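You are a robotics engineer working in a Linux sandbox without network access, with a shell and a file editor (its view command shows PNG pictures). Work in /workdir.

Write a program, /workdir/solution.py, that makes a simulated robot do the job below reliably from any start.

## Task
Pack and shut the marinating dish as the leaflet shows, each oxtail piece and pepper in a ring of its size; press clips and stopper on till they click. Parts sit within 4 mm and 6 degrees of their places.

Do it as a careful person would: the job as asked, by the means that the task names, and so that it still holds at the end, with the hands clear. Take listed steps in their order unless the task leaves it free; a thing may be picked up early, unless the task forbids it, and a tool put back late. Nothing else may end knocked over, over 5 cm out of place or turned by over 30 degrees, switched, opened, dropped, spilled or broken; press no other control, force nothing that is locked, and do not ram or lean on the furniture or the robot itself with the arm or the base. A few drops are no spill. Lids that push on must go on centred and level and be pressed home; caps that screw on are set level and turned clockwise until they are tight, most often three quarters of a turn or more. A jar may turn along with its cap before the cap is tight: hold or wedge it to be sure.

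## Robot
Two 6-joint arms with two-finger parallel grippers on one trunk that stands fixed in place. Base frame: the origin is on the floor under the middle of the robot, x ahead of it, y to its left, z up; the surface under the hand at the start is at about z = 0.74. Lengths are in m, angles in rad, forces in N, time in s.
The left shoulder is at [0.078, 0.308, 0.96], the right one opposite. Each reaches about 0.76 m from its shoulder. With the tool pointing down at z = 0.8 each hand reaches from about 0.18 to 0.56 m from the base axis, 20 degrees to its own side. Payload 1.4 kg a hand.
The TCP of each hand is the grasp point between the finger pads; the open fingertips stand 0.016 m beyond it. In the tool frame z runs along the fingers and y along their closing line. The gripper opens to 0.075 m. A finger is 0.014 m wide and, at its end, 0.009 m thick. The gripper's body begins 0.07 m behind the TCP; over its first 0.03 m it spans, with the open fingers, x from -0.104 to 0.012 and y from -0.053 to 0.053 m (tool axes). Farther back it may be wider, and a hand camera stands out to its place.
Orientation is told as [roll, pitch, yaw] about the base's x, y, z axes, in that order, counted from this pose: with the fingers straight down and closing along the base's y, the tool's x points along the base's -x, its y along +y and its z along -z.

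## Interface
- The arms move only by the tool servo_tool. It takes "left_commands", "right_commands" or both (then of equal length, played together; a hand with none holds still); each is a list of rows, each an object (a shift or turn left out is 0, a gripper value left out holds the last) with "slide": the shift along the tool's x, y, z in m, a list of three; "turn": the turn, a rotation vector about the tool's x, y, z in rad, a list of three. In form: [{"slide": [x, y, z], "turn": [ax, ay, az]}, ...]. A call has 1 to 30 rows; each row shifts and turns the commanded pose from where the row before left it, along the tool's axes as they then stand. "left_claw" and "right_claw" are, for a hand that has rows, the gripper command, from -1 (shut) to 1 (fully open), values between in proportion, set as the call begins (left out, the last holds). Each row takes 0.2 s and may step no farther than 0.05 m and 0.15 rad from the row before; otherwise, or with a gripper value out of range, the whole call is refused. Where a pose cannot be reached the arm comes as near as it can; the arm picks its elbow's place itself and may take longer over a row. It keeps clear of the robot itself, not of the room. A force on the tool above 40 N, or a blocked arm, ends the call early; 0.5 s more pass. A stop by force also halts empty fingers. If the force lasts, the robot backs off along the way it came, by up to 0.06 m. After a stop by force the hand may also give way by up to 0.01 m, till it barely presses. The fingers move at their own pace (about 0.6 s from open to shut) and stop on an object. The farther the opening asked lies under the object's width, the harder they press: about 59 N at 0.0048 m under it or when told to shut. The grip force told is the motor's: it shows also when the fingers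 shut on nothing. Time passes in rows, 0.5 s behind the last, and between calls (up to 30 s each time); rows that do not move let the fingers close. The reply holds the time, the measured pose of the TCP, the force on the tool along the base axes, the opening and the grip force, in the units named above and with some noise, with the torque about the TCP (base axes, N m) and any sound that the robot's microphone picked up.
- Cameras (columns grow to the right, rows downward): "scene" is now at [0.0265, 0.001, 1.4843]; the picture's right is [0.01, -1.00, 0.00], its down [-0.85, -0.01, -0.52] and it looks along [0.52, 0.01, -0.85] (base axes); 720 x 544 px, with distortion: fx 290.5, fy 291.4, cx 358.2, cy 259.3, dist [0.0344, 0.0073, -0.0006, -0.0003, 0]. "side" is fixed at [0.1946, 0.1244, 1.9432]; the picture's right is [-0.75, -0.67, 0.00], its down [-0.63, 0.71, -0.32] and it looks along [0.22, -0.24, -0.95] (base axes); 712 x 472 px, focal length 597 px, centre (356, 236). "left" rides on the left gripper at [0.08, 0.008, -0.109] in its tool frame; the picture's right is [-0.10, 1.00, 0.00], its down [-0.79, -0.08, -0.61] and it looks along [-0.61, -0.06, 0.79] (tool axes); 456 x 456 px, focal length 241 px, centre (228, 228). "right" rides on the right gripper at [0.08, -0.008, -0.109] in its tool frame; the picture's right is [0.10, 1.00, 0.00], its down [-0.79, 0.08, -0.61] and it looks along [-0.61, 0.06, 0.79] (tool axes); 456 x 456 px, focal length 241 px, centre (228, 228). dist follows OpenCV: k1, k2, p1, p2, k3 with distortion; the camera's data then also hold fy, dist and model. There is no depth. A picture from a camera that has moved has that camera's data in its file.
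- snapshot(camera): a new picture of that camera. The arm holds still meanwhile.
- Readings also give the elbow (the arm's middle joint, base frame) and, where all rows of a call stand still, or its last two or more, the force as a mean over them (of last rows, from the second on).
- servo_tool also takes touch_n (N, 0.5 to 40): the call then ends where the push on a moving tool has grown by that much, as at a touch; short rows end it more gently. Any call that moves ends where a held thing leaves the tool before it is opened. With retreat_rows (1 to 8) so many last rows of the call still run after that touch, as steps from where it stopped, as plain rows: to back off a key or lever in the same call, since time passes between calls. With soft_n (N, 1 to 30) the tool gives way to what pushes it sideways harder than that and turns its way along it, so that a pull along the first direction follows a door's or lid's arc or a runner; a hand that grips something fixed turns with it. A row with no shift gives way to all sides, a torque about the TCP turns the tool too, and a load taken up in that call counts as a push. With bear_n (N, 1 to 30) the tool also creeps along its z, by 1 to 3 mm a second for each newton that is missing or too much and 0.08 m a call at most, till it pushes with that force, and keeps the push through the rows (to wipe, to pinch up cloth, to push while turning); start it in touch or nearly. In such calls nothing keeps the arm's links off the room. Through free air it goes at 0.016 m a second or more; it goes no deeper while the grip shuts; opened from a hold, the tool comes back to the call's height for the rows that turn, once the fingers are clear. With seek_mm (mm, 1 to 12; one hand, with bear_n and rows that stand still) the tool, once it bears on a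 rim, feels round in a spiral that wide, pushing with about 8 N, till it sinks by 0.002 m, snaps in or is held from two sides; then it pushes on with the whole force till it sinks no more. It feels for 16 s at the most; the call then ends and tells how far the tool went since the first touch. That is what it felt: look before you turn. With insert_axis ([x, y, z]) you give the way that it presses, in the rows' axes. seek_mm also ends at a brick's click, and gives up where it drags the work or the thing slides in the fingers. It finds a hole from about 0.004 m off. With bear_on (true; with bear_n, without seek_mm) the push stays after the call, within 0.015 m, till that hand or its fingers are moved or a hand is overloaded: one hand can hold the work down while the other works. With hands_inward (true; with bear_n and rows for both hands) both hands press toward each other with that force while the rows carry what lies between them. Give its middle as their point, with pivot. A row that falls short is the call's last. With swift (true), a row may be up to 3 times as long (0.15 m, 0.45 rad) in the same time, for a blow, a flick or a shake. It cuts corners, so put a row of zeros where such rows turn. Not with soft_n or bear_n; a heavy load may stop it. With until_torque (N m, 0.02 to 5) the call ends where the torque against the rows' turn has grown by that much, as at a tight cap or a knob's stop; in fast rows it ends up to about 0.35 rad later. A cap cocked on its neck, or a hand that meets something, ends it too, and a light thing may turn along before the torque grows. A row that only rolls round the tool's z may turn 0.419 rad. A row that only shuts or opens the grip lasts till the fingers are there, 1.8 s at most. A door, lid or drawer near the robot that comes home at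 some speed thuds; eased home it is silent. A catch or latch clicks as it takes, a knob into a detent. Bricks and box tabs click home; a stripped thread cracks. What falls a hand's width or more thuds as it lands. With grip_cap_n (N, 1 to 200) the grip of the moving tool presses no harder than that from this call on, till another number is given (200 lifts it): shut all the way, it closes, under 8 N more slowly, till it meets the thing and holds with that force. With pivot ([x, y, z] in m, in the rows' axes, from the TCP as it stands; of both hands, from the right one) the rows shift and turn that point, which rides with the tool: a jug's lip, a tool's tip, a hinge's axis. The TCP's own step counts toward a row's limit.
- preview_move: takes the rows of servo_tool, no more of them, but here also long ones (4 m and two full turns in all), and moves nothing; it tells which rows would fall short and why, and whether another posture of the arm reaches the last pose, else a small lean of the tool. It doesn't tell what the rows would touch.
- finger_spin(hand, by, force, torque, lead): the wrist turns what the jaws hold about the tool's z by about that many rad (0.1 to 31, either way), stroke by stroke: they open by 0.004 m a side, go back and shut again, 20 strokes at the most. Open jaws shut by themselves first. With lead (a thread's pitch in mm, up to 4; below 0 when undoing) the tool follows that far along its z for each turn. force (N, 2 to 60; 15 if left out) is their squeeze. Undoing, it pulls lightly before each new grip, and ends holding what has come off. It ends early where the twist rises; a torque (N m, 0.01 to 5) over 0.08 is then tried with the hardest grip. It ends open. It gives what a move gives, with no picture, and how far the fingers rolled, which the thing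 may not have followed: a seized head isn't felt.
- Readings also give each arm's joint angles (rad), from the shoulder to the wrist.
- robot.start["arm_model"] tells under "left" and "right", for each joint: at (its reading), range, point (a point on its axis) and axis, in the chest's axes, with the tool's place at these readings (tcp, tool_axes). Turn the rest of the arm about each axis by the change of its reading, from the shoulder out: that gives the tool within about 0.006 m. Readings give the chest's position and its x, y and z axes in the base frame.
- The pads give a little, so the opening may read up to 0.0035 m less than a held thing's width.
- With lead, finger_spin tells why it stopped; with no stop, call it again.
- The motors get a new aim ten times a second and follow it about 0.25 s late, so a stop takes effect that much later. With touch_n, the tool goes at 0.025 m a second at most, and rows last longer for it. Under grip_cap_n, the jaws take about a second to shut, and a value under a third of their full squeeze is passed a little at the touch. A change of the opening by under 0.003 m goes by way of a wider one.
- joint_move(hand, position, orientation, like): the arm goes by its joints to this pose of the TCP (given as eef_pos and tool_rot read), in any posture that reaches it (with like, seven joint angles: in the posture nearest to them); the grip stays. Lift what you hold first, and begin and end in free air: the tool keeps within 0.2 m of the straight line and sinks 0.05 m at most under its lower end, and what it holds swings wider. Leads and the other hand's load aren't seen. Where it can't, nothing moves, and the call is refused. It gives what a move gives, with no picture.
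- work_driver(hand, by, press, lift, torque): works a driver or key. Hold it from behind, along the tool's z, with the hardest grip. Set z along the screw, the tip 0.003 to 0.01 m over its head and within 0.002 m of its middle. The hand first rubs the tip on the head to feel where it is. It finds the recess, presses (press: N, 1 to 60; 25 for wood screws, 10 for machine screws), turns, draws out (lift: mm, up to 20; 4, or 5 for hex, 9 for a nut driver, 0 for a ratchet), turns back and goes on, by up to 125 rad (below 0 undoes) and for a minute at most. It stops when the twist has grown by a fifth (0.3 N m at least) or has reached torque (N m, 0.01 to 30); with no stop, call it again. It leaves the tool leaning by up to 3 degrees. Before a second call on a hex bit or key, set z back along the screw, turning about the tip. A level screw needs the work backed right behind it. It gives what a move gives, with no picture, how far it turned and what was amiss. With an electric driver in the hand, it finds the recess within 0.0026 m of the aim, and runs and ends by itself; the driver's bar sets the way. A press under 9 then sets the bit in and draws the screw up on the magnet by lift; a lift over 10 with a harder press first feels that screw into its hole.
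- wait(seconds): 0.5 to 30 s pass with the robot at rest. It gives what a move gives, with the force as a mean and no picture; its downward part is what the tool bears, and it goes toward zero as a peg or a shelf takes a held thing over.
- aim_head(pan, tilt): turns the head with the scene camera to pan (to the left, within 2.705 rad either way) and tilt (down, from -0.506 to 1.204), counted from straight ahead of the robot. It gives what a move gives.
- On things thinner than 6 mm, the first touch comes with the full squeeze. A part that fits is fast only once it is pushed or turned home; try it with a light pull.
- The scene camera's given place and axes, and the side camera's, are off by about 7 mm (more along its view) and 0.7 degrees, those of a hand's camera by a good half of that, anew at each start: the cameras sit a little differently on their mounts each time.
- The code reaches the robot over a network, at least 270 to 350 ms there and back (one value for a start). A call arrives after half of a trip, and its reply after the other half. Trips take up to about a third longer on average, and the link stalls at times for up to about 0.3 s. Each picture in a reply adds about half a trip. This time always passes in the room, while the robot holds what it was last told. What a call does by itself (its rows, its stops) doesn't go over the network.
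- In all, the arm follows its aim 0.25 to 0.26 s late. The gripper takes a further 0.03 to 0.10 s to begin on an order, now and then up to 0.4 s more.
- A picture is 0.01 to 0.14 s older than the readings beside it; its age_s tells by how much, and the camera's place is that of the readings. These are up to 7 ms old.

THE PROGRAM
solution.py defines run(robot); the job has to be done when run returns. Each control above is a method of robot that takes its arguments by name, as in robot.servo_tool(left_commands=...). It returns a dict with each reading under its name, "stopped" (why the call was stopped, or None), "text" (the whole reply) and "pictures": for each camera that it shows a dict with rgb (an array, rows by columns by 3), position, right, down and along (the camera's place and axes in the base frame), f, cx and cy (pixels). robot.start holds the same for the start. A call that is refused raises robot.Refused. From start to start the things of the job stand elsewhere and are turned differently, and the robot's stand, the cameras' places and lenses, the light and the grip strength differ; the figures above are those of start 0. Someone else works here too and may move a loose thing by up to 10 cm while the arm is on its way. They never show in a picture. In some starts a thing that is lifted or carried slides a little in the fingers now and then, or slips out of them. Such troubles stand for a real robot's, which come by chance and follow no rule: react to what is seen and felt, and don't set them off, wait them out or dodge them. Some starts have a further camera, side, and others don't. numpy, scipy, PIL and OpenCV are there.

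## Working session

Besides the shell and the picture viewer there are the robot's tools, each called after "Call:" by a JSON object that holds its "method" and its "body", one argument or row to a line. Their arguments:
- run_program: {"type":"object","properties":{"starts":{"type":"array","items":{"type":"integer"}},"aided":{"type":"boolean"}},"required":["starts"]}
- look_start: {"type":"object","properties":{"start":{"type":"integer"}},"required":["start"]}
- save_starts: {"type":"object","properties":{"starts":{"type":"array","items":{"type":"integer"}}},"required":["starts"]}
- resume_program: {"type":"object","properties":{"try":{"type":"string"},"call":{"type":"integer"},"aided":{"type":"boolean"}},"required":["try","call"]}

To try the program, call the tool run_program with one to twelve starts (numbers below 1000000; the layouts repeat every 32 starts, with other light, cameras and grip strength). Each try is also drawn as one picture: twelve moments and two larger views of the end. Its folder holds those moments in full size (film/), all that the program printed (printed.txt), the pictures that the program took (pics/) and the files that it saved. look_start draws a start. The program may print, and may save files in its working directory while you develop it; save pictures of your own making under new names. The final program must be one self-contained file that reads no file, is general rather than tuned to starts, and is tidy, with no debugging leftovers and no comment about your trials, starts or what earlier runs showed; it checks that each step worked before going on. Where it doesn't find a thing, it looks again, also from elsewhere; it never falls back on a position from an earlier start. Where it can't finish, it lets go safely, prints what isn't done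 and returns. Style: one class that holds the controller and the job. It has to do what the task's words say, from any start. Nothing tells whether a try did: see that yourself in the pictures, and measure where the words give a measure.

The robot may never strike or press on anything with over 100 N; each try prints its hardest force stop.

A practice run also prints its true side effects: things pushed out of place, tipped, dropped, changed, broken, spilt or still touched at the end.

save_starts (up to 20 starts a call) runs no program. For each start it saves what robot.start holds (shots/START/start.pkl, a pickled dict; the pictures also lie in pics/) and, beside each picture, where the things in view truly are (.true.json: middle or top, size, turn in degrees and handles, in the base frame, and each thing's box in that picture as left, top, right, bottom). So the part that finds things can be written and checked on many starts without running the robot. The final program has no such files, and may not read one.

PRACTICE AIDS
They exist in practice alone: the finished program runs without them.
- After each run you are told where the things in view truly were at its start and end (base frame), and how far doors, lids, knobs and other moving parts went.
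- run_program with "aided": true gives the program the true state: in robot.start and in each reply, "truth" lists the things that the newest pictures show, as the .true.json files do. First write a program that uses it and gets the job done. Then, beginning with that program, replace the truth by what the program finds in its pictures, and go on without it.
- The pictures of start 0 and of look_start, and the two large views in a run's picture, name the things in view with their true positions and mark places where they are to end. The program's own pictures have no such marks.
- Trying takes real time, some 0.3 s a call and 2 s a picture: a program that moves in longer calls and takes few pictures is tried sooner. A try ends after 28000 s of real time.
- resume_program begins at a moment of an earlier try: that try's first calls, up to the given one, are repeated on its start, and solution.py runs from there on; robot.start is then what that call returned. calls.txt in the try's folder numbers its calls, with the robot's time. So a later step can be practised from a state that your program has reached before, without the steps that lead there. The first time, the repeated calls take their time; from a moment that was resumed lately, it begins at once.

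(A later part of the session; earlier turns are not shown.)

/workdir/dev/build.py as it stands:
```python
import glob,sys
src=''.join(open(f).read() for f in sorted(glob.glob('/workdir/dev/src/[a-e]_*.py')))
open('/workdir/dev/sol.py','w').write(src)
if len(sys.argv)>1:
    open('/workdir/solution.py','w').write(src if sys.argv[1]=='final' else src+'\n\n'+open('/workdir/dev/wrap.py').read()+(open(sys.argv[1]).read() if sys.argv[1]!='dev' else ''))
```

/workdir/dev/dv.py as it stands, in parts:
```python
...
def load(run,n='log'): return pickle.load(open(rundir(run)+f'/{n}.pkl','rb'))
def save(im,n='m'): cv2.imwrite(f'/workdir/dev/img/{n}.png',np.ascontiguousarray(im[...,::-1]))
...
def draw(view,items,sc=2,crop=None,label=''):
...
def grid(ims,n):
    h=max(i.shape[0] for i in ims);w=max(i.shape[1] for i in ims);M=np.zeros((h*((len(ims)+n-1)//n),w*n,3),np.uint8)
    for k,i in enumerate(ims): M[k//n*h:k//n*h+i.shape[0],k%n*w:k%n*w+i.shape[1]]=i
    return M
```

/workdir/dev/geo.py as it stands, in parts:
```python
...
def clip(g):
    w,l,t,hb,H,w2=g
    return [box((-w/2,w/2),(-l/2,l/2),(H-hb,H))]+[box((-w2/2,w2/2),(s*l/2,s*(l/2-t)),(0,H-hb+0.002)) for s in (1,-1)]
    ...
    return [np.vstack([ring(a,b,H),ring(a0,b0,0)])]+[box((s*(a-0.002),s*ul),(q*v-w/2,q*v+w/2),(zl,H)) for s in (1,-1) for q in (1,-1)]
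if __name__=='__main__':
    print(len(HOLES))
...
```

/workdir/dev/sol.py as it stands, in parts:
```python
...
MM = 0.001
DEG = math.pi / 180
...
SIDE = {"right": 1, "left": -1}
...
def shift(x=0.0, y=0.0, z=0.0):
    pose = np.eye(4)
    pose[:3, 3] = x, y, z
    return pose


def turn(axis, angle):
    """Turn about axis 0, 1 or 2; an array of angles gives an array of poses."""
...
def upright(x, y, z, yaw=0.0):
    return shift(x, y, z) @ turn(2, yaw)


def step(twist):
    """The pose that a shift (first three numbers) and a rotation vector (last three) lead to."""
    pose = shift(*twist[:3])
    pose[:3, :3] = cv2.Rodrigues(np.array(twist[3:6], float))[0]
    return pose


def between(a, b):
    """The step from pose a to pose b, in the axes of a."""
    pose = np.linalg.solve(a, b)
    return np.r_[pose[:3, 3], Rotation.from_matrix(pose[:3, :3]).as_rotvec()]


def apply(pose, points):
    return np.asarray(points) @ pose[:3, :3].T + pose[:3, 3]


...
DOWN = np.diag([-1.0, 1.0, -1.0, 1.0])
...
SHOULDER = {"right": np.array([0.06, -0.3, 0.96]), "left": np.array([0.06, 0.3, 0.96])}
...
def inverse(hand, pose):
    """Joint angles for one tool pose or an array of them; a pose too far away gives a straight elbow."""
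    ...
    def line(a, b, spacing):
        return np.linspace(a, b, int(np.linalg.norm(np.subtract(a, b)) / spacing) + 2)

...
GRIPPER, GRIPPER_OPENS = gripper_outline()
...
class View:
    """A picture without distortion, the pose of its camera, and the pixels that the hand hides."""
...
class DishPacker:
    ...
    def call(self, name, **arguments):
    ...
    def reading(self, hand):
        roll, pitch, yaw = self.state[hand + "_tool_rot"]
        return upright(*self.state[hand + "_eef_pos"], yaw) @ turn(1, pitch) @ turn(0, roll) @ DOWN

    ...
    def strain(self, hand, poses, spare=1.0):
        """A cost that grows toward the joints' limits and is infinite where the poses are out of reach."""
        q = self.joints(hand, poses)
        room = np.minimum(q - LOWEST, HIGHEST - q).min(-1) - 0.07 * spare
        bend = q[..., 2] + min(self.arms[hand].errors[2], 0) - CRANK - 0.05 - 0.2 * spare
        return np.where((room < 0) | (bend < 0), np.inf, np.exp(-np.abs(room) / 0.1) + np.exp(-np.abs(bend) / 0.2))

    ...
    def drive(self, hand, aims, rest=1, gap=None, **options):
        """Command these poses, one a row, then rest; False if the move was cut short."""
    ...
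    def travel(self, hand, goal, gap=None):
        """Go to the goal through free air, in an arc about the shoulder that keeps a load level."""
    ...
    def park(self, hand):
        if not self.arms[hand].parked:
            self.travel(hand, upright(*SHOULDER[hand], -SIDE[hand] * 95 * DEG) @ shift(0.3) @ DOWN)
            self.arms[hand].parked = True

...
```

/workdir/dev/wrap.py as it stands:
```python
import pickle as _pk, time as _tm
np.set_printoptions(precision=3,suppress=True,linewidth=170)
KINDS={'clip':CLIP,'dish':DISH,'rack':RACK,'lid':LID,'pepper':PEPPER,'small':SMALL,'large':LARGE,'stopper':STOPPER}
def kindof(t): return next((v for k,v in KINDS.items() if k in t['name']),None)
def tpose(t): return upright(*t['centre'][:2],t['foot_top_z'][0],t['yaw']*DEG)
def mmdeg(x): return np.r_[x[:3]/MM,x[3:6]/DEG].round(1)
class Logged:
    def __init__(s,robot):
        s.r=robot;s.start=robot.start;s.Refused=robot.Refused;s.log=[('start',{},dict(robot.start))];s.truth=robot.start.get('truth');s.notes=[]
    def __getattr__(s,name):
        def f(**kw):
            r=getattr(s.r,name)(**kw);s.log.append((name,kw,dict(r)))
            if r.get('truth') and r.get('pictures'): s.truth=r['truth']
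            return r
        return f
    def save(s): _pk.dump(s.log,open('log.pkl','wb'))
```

```bash
cd /workdir; ls -la --time-style=full-iso runs/007_start*/calls.txt runs/007_start*/printed.txt | cut -c30-; sed -n '/^== pepper/,/^== small/p' runs/010_start21/printed.txt | grep '^[0-9]*     \[' | cut -c1-120; cd dev; python -c "
from dv import *
L=load('010');print([l for l in L[-1][2]['text'].split('\n') if not l.startswith(('left','right_','chest'))], L[-1][2]['stopped'])
ims=[]
for k in (36,40,69,74,87,178,182,190,199,202,165,23):
    kw,r=L[k][1:];v=View(r['pictures'][kw['camera']],kw['camera_pose']);v.hidden=np.unpackbits(kw['hidden']).reshape(456,456)
    ims.append(draw(v,[],1,label=f'{k} '+kw['tag'])[:330])
save(grid(ims,4))
"
```

```text
 1970-01-01 00:00:00.000000000 +0000 runs/007_start12/calls.txt
 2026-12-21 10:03:04.915694297 +0000 runs/007_start12/printed.txt
 1970-01-01 00:00:00.000000000 +0000 runs/007_start4/calls.txt
 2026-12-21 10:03:04.436365058 +0000 runs/007_start4/printed.txt
 1970-01-01 00:00:00.000000000 +0000 runs/007_start44/calls.txt
 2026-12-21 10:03:08.416248158 +0000 runs/007_start44/printed.txt
88     [-0.3  0.3 11.8  0.1  0.  -0.2] gap 27.3 F [3.3, -5.7, -1.1] lag [-0.6 -0.3  0.6] 
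89     [-0.5 -0.9  9.6 -0.2  0.  -0.2] gap 27.3 F [0.7, 0.7, -0.2] lag [-0.3 -1.3  0.7] 
90     [-0.1 -1.   7.4 -0.1 -0.1 -0.3] gap 27.3 F [0.9, -2.2, -0.1] lag [-0.5 -1.6  0.9] 
91     [-0.3 -0.6  7.6 -0.1  0.  -0.2] gap 27.3 F [-0.4, 1.5, -0.3] lag [-0.4 -1.1 -1.3] 
92     [-0.3 -0.1  6.6  0.1  0.  -0.2] gap 27.3 F [1.0, -0.8, 0.6] lag [-0.5 -0.6 -2.2] 
93     [-0.1  0.4  6.1  0.1 -0.  -0.2] gap 27.3 F [0.1, 0.8, 0.4] lag [-0.5 -0.1 -3.7] 
94     [-0.1  1.3  4.7  0.3 -0.  -0.2] gap 27.3 F [-0.8, 2.3, -0.1] lag [-0.9  0.6 -4.3] 
95     [ 0.1  2.   3.5  0.5 -0.1 -0.2] gap 27.3 F [0.0, -0.3, 0.2] lag [-1.1  1.2 -5. ] 
135     [-0.3  0.7 11.   0.1 -0.1 -0.2] gap 27.5 F [-1.0, 0.9, 0.0] lag [0.5 0.9 0.6] 
136     [-0.3  0.7 11.   0.  -0.1 -0.1] gap 27.5 F [0.7, -0.8, -0.5] lag [ 0.9  1.2 -1.4] 
137     [-0.6  0.5 10.1  0.1 -0.1 -0.2] gap 27.5 F [0.0, 0.0, 0.1] lag [ 0.6  0.6 -2.5] 
138     [-0.1  1.   9.4  0.2 -0.2 -0.2] gap 27.5 F [-0.6, -1.6, 0.6] lag [ 0.5  1.3 -3.7] 
139     [-1.1  1.3  6.5  0.3  0.1 -0. ] gap 27.5 F [-1.4, 0.7, -0.8] lag [ 0.9  0.8 -2.8] 
140     [-0.8  1.3  4.6  0.2  0.  -0.1] gap 27.5 F [-0.2, 0.2, 1.9] lag [-0.3  0.4 -2.9] 
141     [-0.6  1.2  3.   0.2 -0.  -0. ] gap 27.5 F [0.9, 0.3, 0.0] lag [ 0.7  1.2 -3.3] 
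142     [-0.4  1.4  0.3  0.2 -0.  -0.1] gap 27.5 F [0.2, 0.2, 0.4] lag [ 0.3  1.2 -2.6] 
['time_s: 377.4', "right hand out of reach, approached as far as the arm can: row 24 (row 24: the arm would meet the robot's body; short by 0.008 m and 0.087 rad)", "right joints allow a turn about the tool's z of: [3.491, -0.175]", 'head pan, tilt: [-0.122, 1.0]'] None
```

View /workdir/dev/img/m.png

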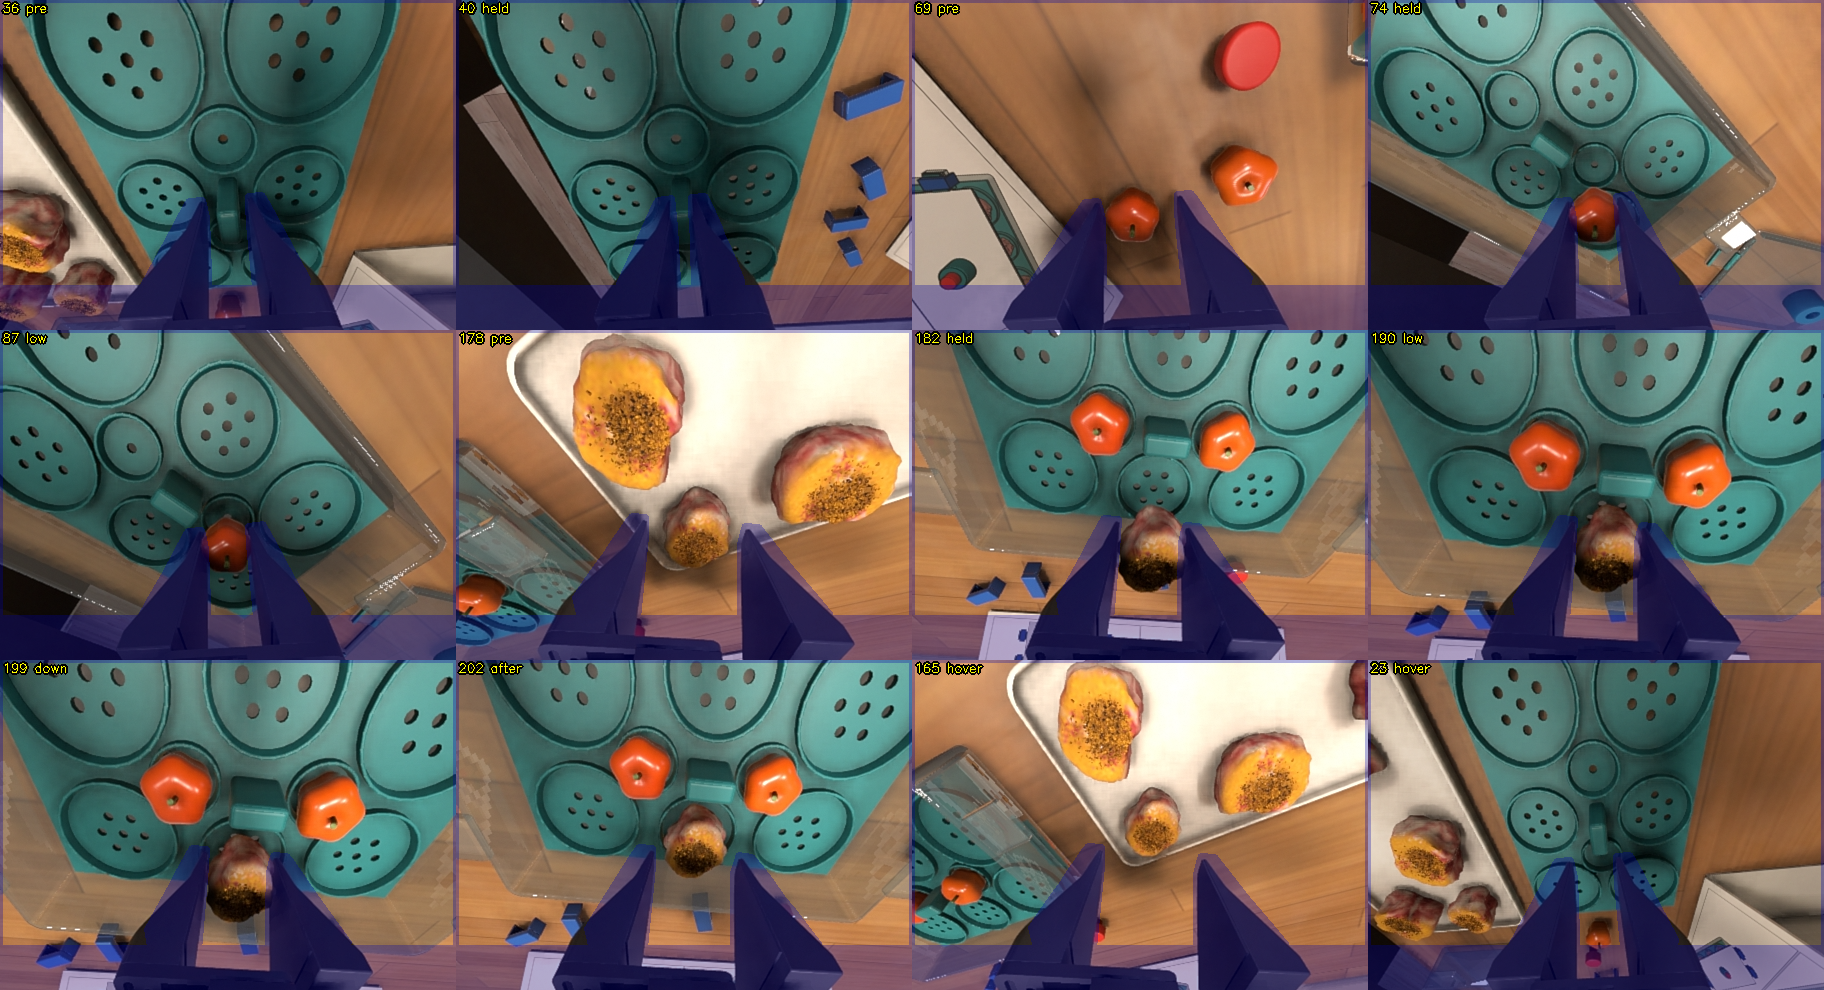

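```bash
cd /workdir/dev; python -c "
from dv import *
L=load('010')
for k in list(range(171,181))+list(range(190,202)):
    n,kw,r=L[k]
    if n=='servo_tool': print(k,r['time_s'],r['right_eef_pos'],r['right_tool_rot'],r['right_contact_force'],r['right_finger_gap'],np.sum([x.get('slide',[0,0,0]) for x in kw['right_commands']],0)*1000,len(kw['right_commands']),[l for l in r['text'].split('\n') if not l.startswith(('left','right','chest','time','head'))])
t=[(L[k][2].get('time_s'),len(L[k][1].get('right_commands',L[k][1].get('left_commands',[]))),L[k][0][:4]) for k in range(20,42)];print(t)
"
```

```text
171 323.4 [0.3103, 0.1202, 0.8004] [0.005, -0.124, -0.578] [-1.4, -3.1, -0.6] 0.0598 [ 0.403 -2.153  1.768] 2 []
172 325.4 [0.3116, 0.122, 0.7832] [0.023, -0.126, -0.579] [3.6, 4.0, 0.8] 0.0598 [ 3.469  0.901 24.379] 5 []
173 326.8 [0.31, 0.1223, 0.7821] [0.021, -0.124, -0.578] [0.6, 0.9, 4.8] 0.0597 [ 1.572 -1.297  7.269] 2 []
174 328.1 [0.3104, 0.1218, 0.7809] [0.01, -0.127, -0.578] [-0.9, -2.1, 6.2] 0.0597 [ 0.424 -0.686  6.333] 2 []
175 329.5 [0.3111, 0.1214, 0.7808] [0.01, -0.124, -0.578] [-0.5, 0.5, 8.4] 0.0597 [ 0.868 -0.481  5.003] 2 []
176 330.8 [0.3112, 0.1214, 0.7805] [0.012, -0.126, -0.578] [0.1, 1.9, 10.9] 0.0598 [ 0.738 -0.588  4.887] 2 []
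177 332.0 [0.3114, 0.1216, 0.7809] [0.023, -0.124, -0.579] [0.3, 1.6, 11.9] 0.0598 [ 0.94  -0.701  4.551] 2 []
179 335.6 [0.309, 0.1207, 0.7631] [0.014, -0.113, -0.576] [-1.4, -2.5, 3.3] 0.0402 [0 0 0] 6 []
180 337.7 [0.3082, 0.1189, 0.7853] [-0.007, -0.113, -0.576] [-0.1, -0.2, -1.5] 0.0402 [ -5.22    1.857 -44.53 ] 6 []
191 353.2 [0.3354, -0.0997, 0.7831] [0.016, -0.131, -0.018] [0.2, 0.4, 0.0] 0.0402 [ 0.263 -0.034  1.982] 2 []
192 354.5 [0.3351, -0.0998, 0.7814] [0.014, -0.129, -0.018] [-0.4, -0.8, 1.6] 0.0402 [ 0.263 -0.034  1.982] 2 []
193 355.8 [0.3352, -0.1, 0.7812] [0.014, -0.129, -0.018] [-0.1, 0.5, 2.1] 0.0402 [ 0.263 -0.034  1.982] 2 []
194 357.0 [0.3353, -0.1001, 0.7811] [0.014, -0.129, -0.018] [-0.5, -1.2, 4.5] 0.0402 [ 0.263 -0.034  1.982] 2 []
195 358.3 [0.3351, -0.0998, 0.7809] [0.014, -0.129, -0.018] [-0.9, -0.4, 5.0] 0.0402 [ 0.263 -0.034  1.982] 2 []
196 359.6 [0.3349, -0.0995, 0.781] [0.014, -0.129, -0.018] [-0.7, -1.7, 5.5] 0.0402 [ 0.263 -0.034  1.982] 2 []
197 360.9 [0.3351, -0.0998, 0.7808] [0.014, -0.129, -0.018] [-2.4, -1.8, 7.7] 0.0402 [ 0.263 -0.034  1.982] 2 []
198 362.2 [0.3352, -0.0999, 0.7807] [0.014, -0.129, -0.018] [-1.7, -1.3, 9.5] 0.0402 [ 0.263 -0.034  1.982] 2 []
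200 365.0 [0.334, -0.1012, 0.7819] [0.011, -0.124, -0.019] [-0.4, 0.3, 0.4] 0.0514 [0 0 0] 4 []
201 367.1 [0.3355, -0.0996, 0.8082] [0.016, -0.129, -0.017] [0.1, -0.2, -0.9] 0.0514 [ -7.793   1.779 -43.86 ] 6 []
[(57.9, 2, 'serv'), (None, 0, 'snap'), (63.1, 16, 'serv'), (None, 0, 'snap'), (65.4, 4, 'serv'), (66.7, 2, 'serv'), (68.0, 2, 'serv'), (69.2, 2, 'serv'), (70.5, 2, 'serv'), (71.7, 2, 'serv'), (73.6, 5, 'serv'), (74.9, 2, 'serv'), (76.1, 2, 'serv'), (77.4, 2, 'serv'), (78.6, 2, 'serv'), (79.9, 2, 'serv'), (None, 0, 'snap'), (82.8, 6, 'serv'), (84.8, 6, 'serv'), (89.4, 18, 'serv'), (None, 0, 'snap'), (91.4, 3, 'serv')]
```

```bash
cd /workdir/dev; cat > lag.py <<'E'
from dv import *
def rd(r,h):
    a,b,c=r[h+'_tool_rot'];return upright(*r[h+'_eef_pos'],c)@turn(1,b)@turn(0,a)@DOWN
def series(run,h):
    L=load(run);aim=rd(L[0][2],h);q0=inverse(h,aim);out=[]
    for k,(n,kw,r) in enumerate(L):
        if n!='servo_tool': continue
        rows=kw.get(h+'_commands')
        if not rows: continue
        a0=inverse(h,aim)
        for x in rows: aim=aim@step(np.r_[x.get('slide',[0,0,0]),x.get('turn',[0,0,0])])
        if r['stopped'] or 'reach' in r['text']: break
        q=inverse(h,rd(r,h));out.append(np.r_[k,q-q0,inverse(h,aim)-q,inverse(h,aim)-a0,q,len(rows)]);q0=q
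    return np.array(out)
if __name__=='__main__':
    R=[('010','left'),('010','right'),('009','right'),('007_start12','left'),('007_start4','left'),('007_start44','right')]
    im=np.full((260*len(R),1800,3),255,np.uint8)
    for i,(run,h) in enumerate(R):
        S=series(run,h)
        for j in range(6):
            x0,y0=300*j+150,260*i+130;cv2.line(im,(x0-145,y0),(x0+145,y0),(180,)*3);cv2.line(im,(x0,y0-125),(x0,y0+125),(180,)*3)
            for t in(-.02,-.01,.01,.02): cv2.line(im,(x0-145,int(y0-t*5000)),(x0+145,int(y0-t*5000)),(230,)*3)
            for s in S: cv2.circle(im,(int(x0+np.arcsinh(s[1+j]/0.002)*20),int(y0-np.clip(s[7+j]*5000,-125,125))),2,(0,0,255) if s[-1]>3 else (255,0,0),-1)
            cv2.putText(im,f'{run} {h} j{j+1}',(x0-145,y0-110),0,.45,(0,0,0))
    save(im)
E
python lag.py
```

```text
(no output)
```

View /workdir/dev/img/m.png

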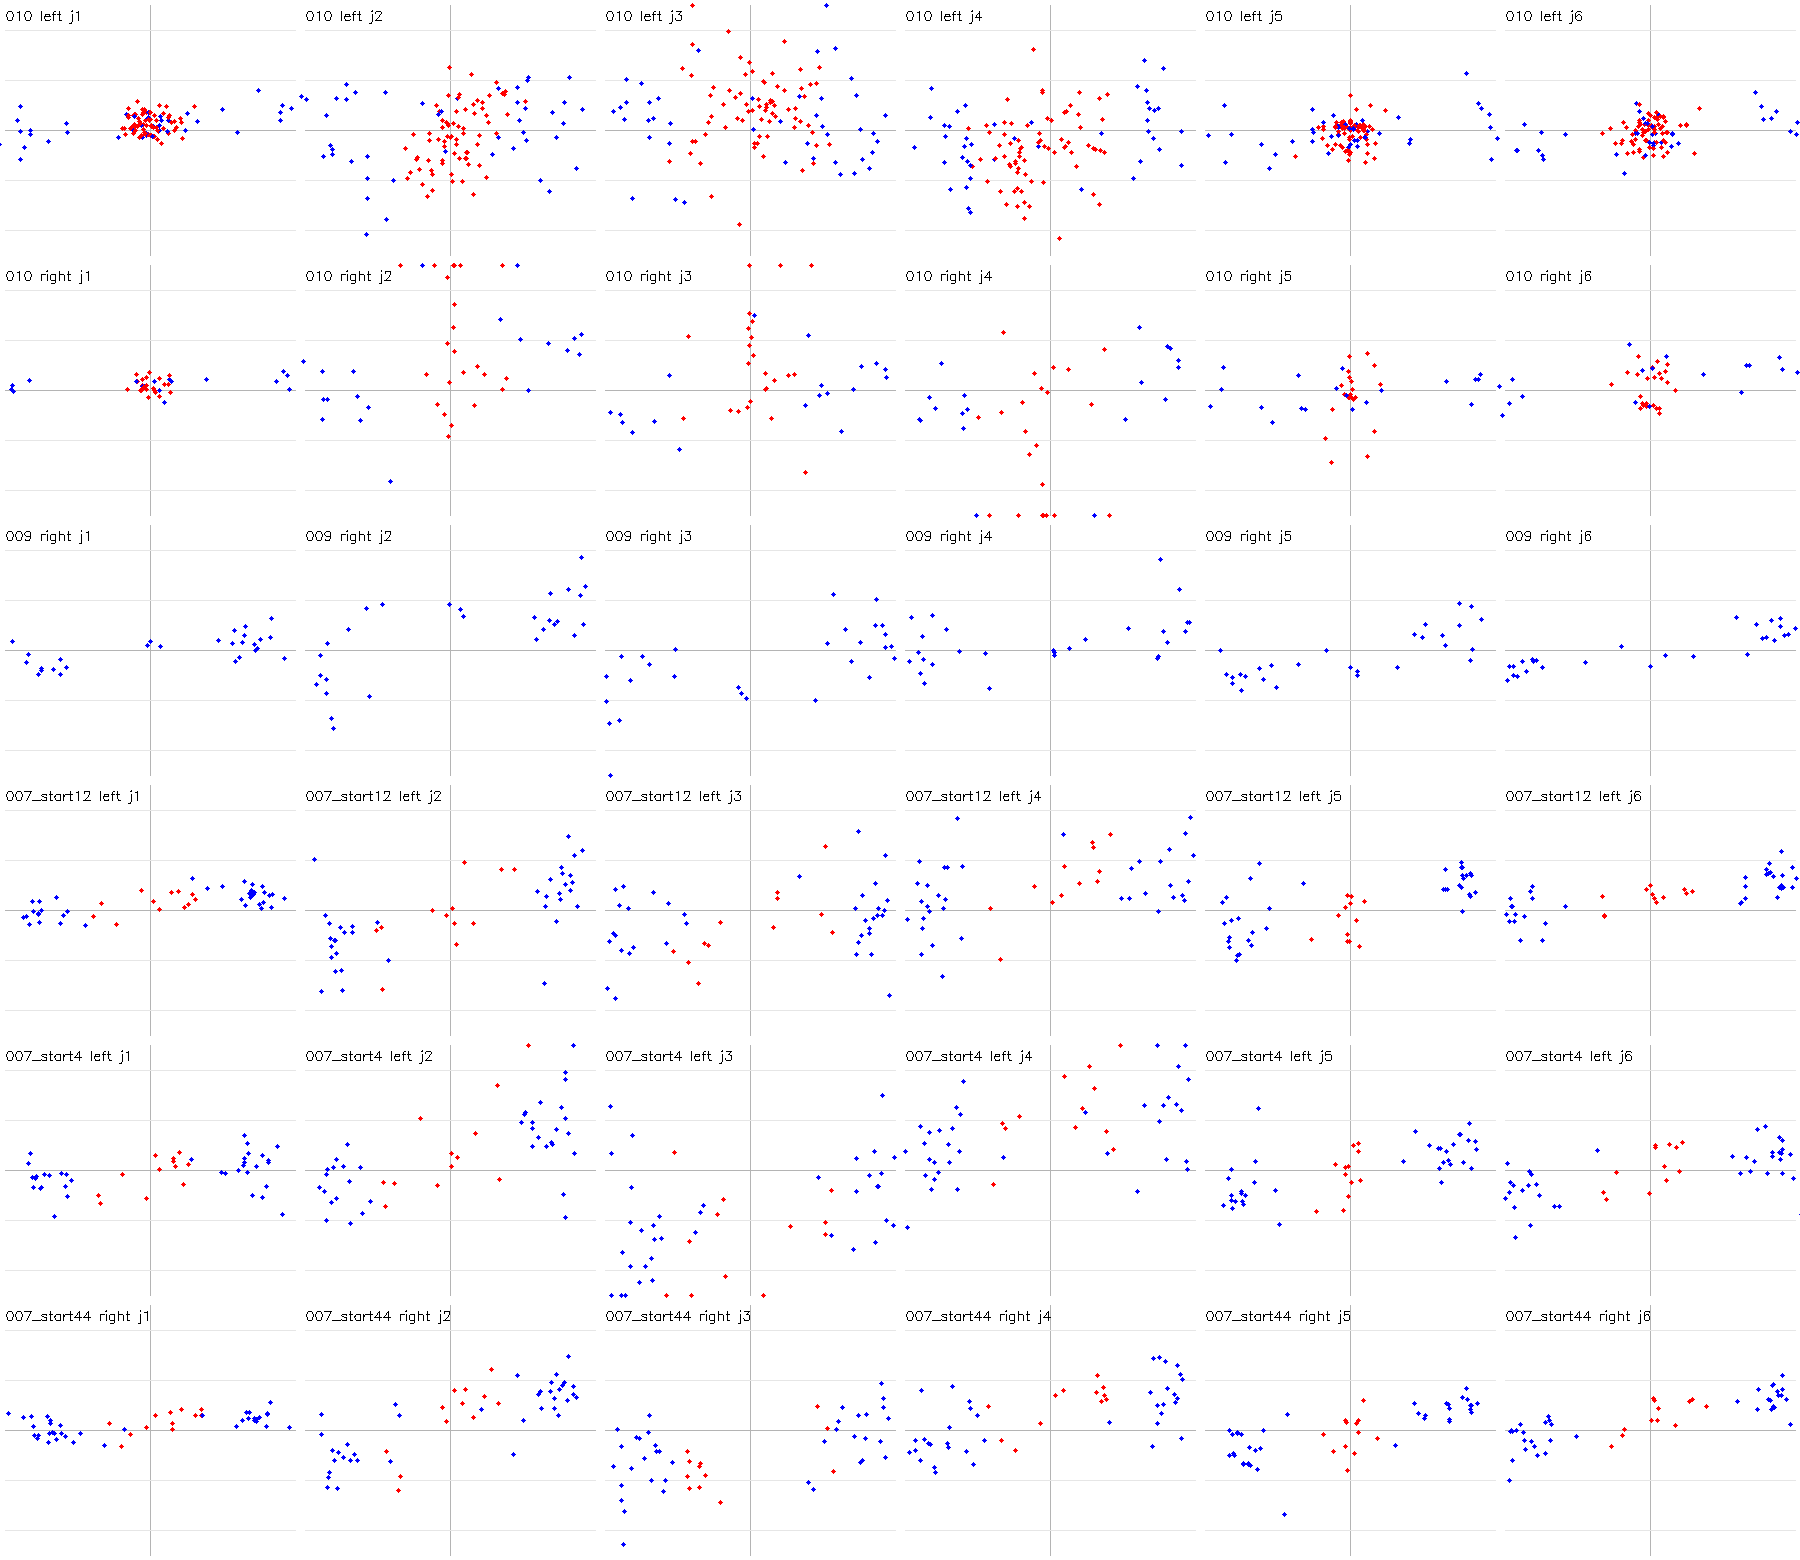

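```bash
cd /workdir/dev; cat > p2.py <<'E'
def run(robot):
    r=Logged(robot);s=DishPacker(r);h='right';arm=s.arms[h]
    def say(tag):
        lag=inverse(h,arm.aim)-inverse(h,s.reading(h));print(tag,s.state['time_s'],'lag',((arm.aim-s.reading(h))[:3,3]/MM).round(1),(lag*1000).round(0),s.state[h+'_contact_force'])
    def rel(d,n,rest): s.drive(h,[shift(*(np.array(d)*MM*(k+1)/n))@arm.aim for k in range(n)],rest)
    s.park('left')
    s.travel(h,upright(0.46,-0.15,0.93,0.3)@turn(1,-0.3)@DOWN);say('travel')
    for i in range(3): s.drive(h,[],1);say(' rest')
    for n in (3,8):
      for sg in (-1,1):
        rel((0,0,sg*25),n,1);say(f'z{sg*25} n{n}')
        for i in range(3): s.drive(h,[],1);say(' rest')
    rel((0,0,-25),3,8);say('z-25 rest8');s.drive(h,[],1);say(' rest')
    rel((0,0,25),3,8);say('z25 rest8');s.call('wait',seconds=2);say(' wait')
    for d in ((1,0,0),(1,0,0),(1,0,0),(-1,0,0),(-1,0,0),(-1,0,0),(0,1,0),(0,1,0),(0,-1,0),(0,-1,0),(0,0,-2),(0,0,-2),(0,0,-2),(0,0,-2)):
        rel(d,1,1);say(str(d))
    # self collision map
    out=[]
    for rr in (0.2,0.3,0.45):
      for tilt in (0,30):
        row=[]
        for az in (40,55,70):
          for yaw in (-105,-60,0,60,105):
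            G=upright(*SHOULDER[h][:2],0.79,az*DEG)@shift(rr)@turn(2,yaw*DEG)@turn(1,-tilt*DEG)@DOWN
            if not np.isfinite(s.strain(h,G)): row.append('-');continue
            t=between(arm.aim,G);tx=r.preview_move(right_commands=[{'slide':t[:3].tolist(),'turn':t[3:].tolist()}])['text']
            row.append('B' if 'body' in tx else 'x' if 'short' in tx else '.')
          row.append(' ')
        print(rr,tilt,''.join(row))
    print(tx)
    r.save()
E
python build.py p2.py
```

```text
(no output)
```

Call:
{"method": "run_program", "body": {
  "starts": [21],
  "aided": true
}}

```text
start 21: the program ran to its end; ended at 88 s after 117 calls; force stops 0; side effects: none; picture: runs/011_start21/film.png
truly, at the start (base frame, m): marinating dish middle [0.295, -0.1, 0.77], turned -90.0 degrees; marinating rack middle [0.449, 0.2, 0.761], turned -90.0 degrees; large curried oxtail piece middle [0.311, 0.412, 0.757], turned 121.0 degrees; large curried oxtail piece middle [0.312, 0.192, 0.761], turned -2.0 degrees; large curried oxtail piece middle [0.245, 0.116, 0.761], turned 65.0 degrees; large curried oxtail piece middle [0.328, 0.333, 0.757], turned 93.0 degrees; small curried oxtail piece middle [0.291, 0.266, 0.761], turned -90.0 degrees; small curried oxtail piece middle [0.313, 0.116, 0.761], turned -2.0 degrees; scotch bonnet pepper middle [0.436, 0.047, 0.756], turned -80.0 degrees; scotch bonnet pepper middle [0.5, 0.044, 0.756], turned 54.0 degrees; marinating lid middle [0.319, -0.456, 0.757], turned 113.0 degrees; lid clip middle [0.497, -0.28, 0.751], turned 31.0 degrees; lid clip middle [0.437, -0.082, 0.751], turned 106.0 degrees; lid clip middle [0.468, -0.215, 0.751], turned 97.0 degrees; lid clip middle [0.472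, -0.161, 0.751], turned 32.0 degrees; vent stopper middle [0.423, -0.005, 0.752], turned 155.0 degrees
truly, at the end (base frame, m): marinating dish middle [0.295, -0.1, 0.77], turned -90.0 degrees; marinating rack middle [0.449, 0.2, 0.761], turned -90.0 degrees; large curried oxtail piece middle [0.311, 0.412, 0.757], turned 121.0 degrees; large curried oxtail piece middle [0.312, 0.192, 0.761], turned -2.0 degrees; large curried oxtail piece middle [0.245, 0.116, 0.761], turned 65.0 degrees; large curried oxtail piece middle [0.328, 0.333, 0.757], turned 93.0 degrees; small curried oxtail piece middle [0.291, 0.266, 0.761], turned -90.0 degrees; small curried oxtail piece middle [0.313, 0.116, 0.761], turned -2.0 degrees; scotch bonnet pepper middle [0.436, 0.047, 0.756], turned -80.0 degrees; scotch bonnet pepper middle [0.5, 0.044, 0.756], turned 54.0 degrees; marinating lid middle [0.319, -0.456, 0.757], turned 113.0 degrees; lid clip middle [0.497, -0.28, 0.751], turned 31.0 degrees; lid clip middle [0.437, -0.082, 0.751], turned 106.0 degrees; lid clip middle [0.468, -0.215, 0.751], turned 97.0 degrees; lid clip middle [0.472, -0.161, 0.751], turned 32.0 degrees; vent stopper middle [0.423, -0.005, 0.752], turned 155.0 degrees
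.1]
 rest 19.7 lag [-0.2  0.2  3.3] [-1. -8. -1.  2. -3. -1.] [0.4, 1.1, -0.8]
z-25 n8 22.4 lag [-0.7 -0.  -3. ] [-0.  4.  5. -4. -2. -0.] [-0.3, -0.2, 0.1]
 rest 23.4 lag [-0.7 -0.  -3.1] [-0.  4.  6. -5. -2. -0.] [-0.3, 0.4, 0.9]
 rest 24.5 lag [-0.6 -0.  -3. ] [-0.  4.  5. -4. -2. -0.] [-0.4, 0.7, 0.1]
 rest 25.6 lag [-0.6 -0.  -3. ] [-0.  4.  5. -4. -2. -0.] [0.1, -0.8, 0.3]
z25 n8 28.2 lag [-0.2  0.4  3.9] [-0. -8. -3.  5. -3. -1.] [0.2, -0.2, 0.1]
 rest 29.3 lag [-0.2  0.4  3.9] [-0. -8. -3.  5. -3. -1.] [0.8, -1.0, -0.7]
 rest 30.4 lag [-0.2  0.4  3.8] [-0. -8. -3.  4. -3. -1.] [-0.5, -0.6, -0.3]
 rest 31.4 lag [-0.3  0.4  3.7] [-0. -8. -2.  4. -3. -1.] [-0.2, 0.5, -0.8]
z-25 rest8 34.5 lag [-0.   0.5 -2.8] [ 0.  5.  3. -5. -2. -1.] [0.3, 0.0, 1.6]
 rest 35.6 lag [ 0.1  0.5 -2.8] [ 0.  6.  2. -5. -2. -1.] [-0.5, 0.7, -0.1]
z25 rest8 38.7 lag [0.1 0.5 3.1] [-0. -6. -2.  2. -3. -2.] [-0.3, -1.2, -0.4]
 wait 41.5 lag [-0.   0.4  3. ] [-0. -7. -1.  2. -3. -2.] [0.7, -0.2, -0.4]
(1, 0, 0) 42.8 lag [-0.2 -0.1  1.8] [-1. -3. -3.  5. -1. -1.] [-0.6, 0.0, 0.2]
(1, 0, 0) 44.1 lag [0.7 0.2 1.6] [-1.  1. -8.  6. -2. -3.] [-1.0, -0.2, -1.4]
(1, 0, 0) 45.3 lag [ 0.2 -0.3 -0.9] [-2.  5. -5.  5. -3. -4.] [-1.3, -0.3, -0.6]
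(-1, 0, 0) 46.6 lag [-0.4  0.1 -0.6] [-0.  2. -1.  2. -2. -2.] [0.9, 0.3, -0.1]
(-1, 0, 0) 47.9 lag [-0.8 -0.2 -0.1] [-0. -3.  4. -0. -2. -1.] [0.6, 0.4, 0.6]
(-1, 0, 0) 49.1 lag [-1.7 -0.2 -0.1] [ 0. -6.  9. -2. -1.  0.] [1.2, 0.5, 0.2]
(0, 1, 0) 50.4 lag [-0.3  0.8  1.3] [ 1. -5.  2. -2. -3. -1.] [1.2, 0.9, 0.7]
(0, 1, 0) 51.7 lag [-0.1  1.3  1.4] [ 2. -3. -1. -0. -1.  1.] [0.3, -0.3, -0.7]
(0, -1, 0) 53.0 lag [-0.2  0.5  1.3] [ 1. -5.  2. -2. -1. -1.] [0.1, 0.1, 0.0]
(0, -1, 0) 54.2 lag [-0.4  0.1  1.4] [ 0. -6.  4. -2. -2. -2.] [1.6, 1.5, -0.3]
(0, 0, -2) 55.5 lag [0.4 0.2 0.8] [-0. -5.  4. -6. -1. -2.] [0.8, 0.8, 0.9]
(0, 0, -2) 56.8 lag [ 0.3 -0.1  0.6] [-1. -5.  6. -7. -2. -2.] [2.3, 1.3, -0.2]
(0, 0, -2) 58.0 lag [0.6 0.1 0.2] [-1. -4.  5. -8. -2. -2.] [1.1, 0.0, 0.5]
(0, 0, -2) 59.3 lag [ 0.1 -0.4 -0.4] [-2. -4.  8. -8. -3. -1.] [-0.4, -1.2, -0.9]
0.2 0 B..BB B.BBB BBBBB 
0.2 30 -BBB- -BBB- -BBB- 
0.3 0 ..... ...BB BBBBB 
0.3 30 -B..- -BBB- -BBB- 
0.45 0 ..... ..... ..BBB 
0.45 30 ..... ..... BBBBB 
right hand would fall short: row 1 (row 1: the arm would meet the robot's body; short by 0.005 m and 0.035 rad; no clear posture reaches the last pose from here; it does with the tool turned by [0.349, 0.349, -0.192] rad about the base axes)
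```

```bash
cd /workdir; head -13 runs/011_start21/printed.txt; cd dev; cat > p3.py <<'E'
def run(robot):
    r=Logged(robot);s=DishPacker(r);rng=np.random.default_rng(0);out=[]
    for h in ('right','left'):
        o='left' if h=='right' else 'right';arm=s.arms[h];s.park(o)
        s.travel(h,upright(*SHOULDER[h][:2],0.90,0)@shift(0.40)@DOWN)
        n=0
        while n<(600 if h=='right' else 150):
            az=rng.uniform(-50,95)*SIDE[h] if n%4==0 else rng.uniform(20,85)*SIDE[h]
            G=upright(*SHOULDER[h][:2],rng.uniform(0.76,0.98),az*DEG)@shift(rng.uniform(.12,.6) if n%2 else rng.uniform(.12,.4))@turn(2,rng.uniform(-110,110)*DEG)@turn(1,-rng.uniform(-20,42)*DEG)@turn(0,rng.uniform(-15,15)*DEG)@DOWN
            if not np.isfinite(s.strain(h,G)): continue
            n+=1;t=between(arm.aim,G);tx=robot.preview_move(**{h+'_commands':[{'slide':t[:3].tolist(),'turn':t[3:].tolist()}]})['text']
            out.append((h,G,tx))
    _pk.dump(out,open('prev.pkl','wb'))
E
python build.py p3.py
```

```text
travel 6.7 lag [ 1.   0.4 -1.2] [-2.  3.  1. -6. -5. -3.] [-0.1, -0.5, -0.5]
 rest 7.8 lag [ 1.   0.4 -1.2] [-2.  3.  1. -6. -5. -3.] [-1.1, -1.0, 0.4]
 rest 8.8 lag [ 0.9  0.4 -1.2] [-2.  2.  2. -6. -5. -3.] [-0.9, 0.0, 0.0]
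 rest 9.9 lag [ 0.9  0.4 -1.2] [-2.  2.  2. -6. -5. -3.] [-0.1, -0.6, 0.4]
z-25 n3 11.6 lag [-0.3  0.9 -3.6] [ 0.  5.  6. -9. -4.  0.] [-1.5, 0.8, -0.3]
 rest 12.7 lag [-0.3  0.9 -3.6] [  0.   3.  10. -12.  -6.  -1.] [0.1, 0.3, 1.5]
 rest 13.8 lag [-0.3  0.9 -3.5] [  0.   3.   9. -12.  -6.  -1.] [0.9, 0.2, 0.6]
 rest 14.8 lag [-0.3  0.9 -3.5] [  0.   3.   9. -12.  -6.  -1.] [-0.3, -0.6, 0.6]
z25 n3 16.5 lag [-0.3  0.1  3.2] [-1. -6. -3.  5. -4. -2.] [2.2, 1.9, 0.9]
 rest 17.6 lag [-0.2  0.2  3.4] [-1. -8. -1.  3. -3. -1.] [1.0, -0.1, 0.5]
 rest 18.7 lag [-0.2  0.2  3.4] [-1. -8. -1.  3. -3. -1.] [0.0, 0.4, 0.1]
 rest 19.7 lag [-0.2  0.2  3.3] [-1. -8. -1.  2. -3. -1.] [0.4, 1.1, -0.8]
z-25 n8 22.4 lag [-0.7 -0.  -3. ] [-0.  4.  5. -4. -2. -0.] [-0.3, -0.2, 0.1]
```

Call:
{"method": "run_program", "body": {
  "starts": [21],
  "aided": true
}}

```text
start 21: the program ran to its end; ended at 287 s after 754 calls; force stops 0; side effects: none; picture: runs/012_start21/film.png
truly, at the start (base frame, m): marinating dish middle [0.295, -0.1, 0.77], turned -90.0 degrees; marinating rack middle [0.449, 0.2, 0.761], turned -90.0 degrees; large curried oxtail piece middle [0.311, 0.412, 0.757], turned 121.0 degrees; large curried oxtail piece middle [0.312, 0.192, 0.761], turned -2.0 degrees; large curried oxtail piece middle [0.245, 0.116, 0.761], turned 65.0 degrees; large curried oxtail piece middle [0.328, 0.333, 0.757], turned 93.0 degrees; small curried oxtail piece middle [0.291, 0.266, 0.761], turned -90.0 degrees; small curried oxtail piece middle [0.313, 0.116, 0.761], turned -2.0 degrees; scotch bonnet pepper middle [0.436, 0.047, 0.756], turned -80.0 degrees; scotch bonnet pepper middle [0.5, 0.044, 0.756], turned 54.0 degrees; marinating lid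 middle [0.319, -0.456, 0.757], turned 113.0 degrees; lid clip middle [0.497, -0.28, 0.751], turned 31.0 degrees; lid clip middle [0.437, -0.082, 0.751], turned 106.0 degrees; lid clip middle [0.468, -0.215, 0.751], turned 97.0 degrees; lid clip middle [0.472, -0.161, 0.751], turned 32.0 degrees; vent stopper middle [0.423, -0.005, 0.752], turned 155.0 degrees
truly, at the end (base frame, m): marinating dish middle [0.295, -0.1, 0.77], turned -90.0 degrees; marinating rack middle [0.449, 0.2, 0.761], turned -90.0 degrees; large curried oxtail piece middle [0.311, 0.412, 0.757], turned 121.0 degrees; large curried oxtail piece middle [0.312, 0.192, 0.761], turned -2.0 degrees; large curried oxtail piece middle [0.245, 0.116, 0.761], turned 65.0 degrees; large curried oxtail piece middle [0.328, 0.333, 0.757], turned 93.0 degrees; small curried oxtail piece middle [0.291, 0.266, 0.761], turned -90.0 degrees; small curried oxtail piece middle [0.313, 0.116, 0.761], turned -2.0 degrees; scotch bonnet pepper middle [0.436, 0.047, 0.756], turned -80.0 degrees; scotch bonnet pepper middle [0.5, 0.044, 0.756], turned 54.0 degrees; marinating lid middle [0.319, -0.456, 0.757], turned 113.0 degrees; lid clip middle [0.497, -0.28, 0.751], turned 31.0 degrees; lid clip middle [0.437, -0.082, 0.751], turned 106.0 degrees; lid clip middle [0.468, -0.215, 0.751], turned 97.0 degrees; lid clip middle [0.472, -0.161, 0.751], turned 32.0 degrees; vent stopper middle [0.423, -0.005, 0.752], turned 155.0 degrees
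```

```bash
cd /workdir/dev; cat > t10.py <<'E'
from dv import *
D=load('012','prev');from collections import Counter
import re
print(Counter(re.sub(r'[-\d.]+','#',t)[:110] for h,G,t in D).most_common(6))
im=np.full((900,1500,3),255,np.uint8)
for h,G,t in D:
    bad='body' in t;col=(255,0,0) if bad else (0,160,0) if 'short' not in t else (0,0,255)
    P=apply(G,GRIPPER+GRIPPER_OPENS*0.075);s=SIDE[h];q=inverse(h,G)
    cam=apply(G,(0.09,0,-0.109));i=P[:,0].argmin()
    for n,p in enumerate((P[i],G[:3,3])):
        cv2.circle(im,(int(750*n+375-p[1]*s*800+(-100)),int(520-p[0]*800)),3,col,-1 if h=='right' else 1)
    cv2.circle(im,(int(375+q[0]*s*200),int(860-P[i,0]*800)),2,col,-1);cv2.circle(im,(int(1000+q[1]*200),int(880-q[2]*100)),2,col,-1)
for n in (0,1):
    for x in np.arange(0,0.6,0.1): cv2.line(im,(750*n,int(520-x*800)),(750*n+740,int(520-x*800)),(200,)*3)
    for y in np.arange(-.5,0.4,0.1): cv2.line(im,(int(750*n+275-y*800),0),(int(750*n+275-y*800),560),(200,)*3 if abs(y)>.01 else (0,0,0))
save(im)
E
python t10.py
```

```text
[('every row is in reach', 522), ("right hand would fall short: row # (row #: the arm would meet the robot's body; short by # m and # rad; no cle", 175), ("left hand would fall short: row # (row #: the arm would meet the robot's body; short by # m and # rad; no clea", 44), ('right hand would fall short: row # (row #: joint # at its end (# is at the shoulder); short by # m and # rad; ', 6), ("right hand would fall short: row # (row #: the arm would meet the robot's body; short by # m and # rad; anothe", 1), ('left hand would fall short: row # (row #: joint # at its end (# is at the shoulder); short by # m and # rad; a', 1)]
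```

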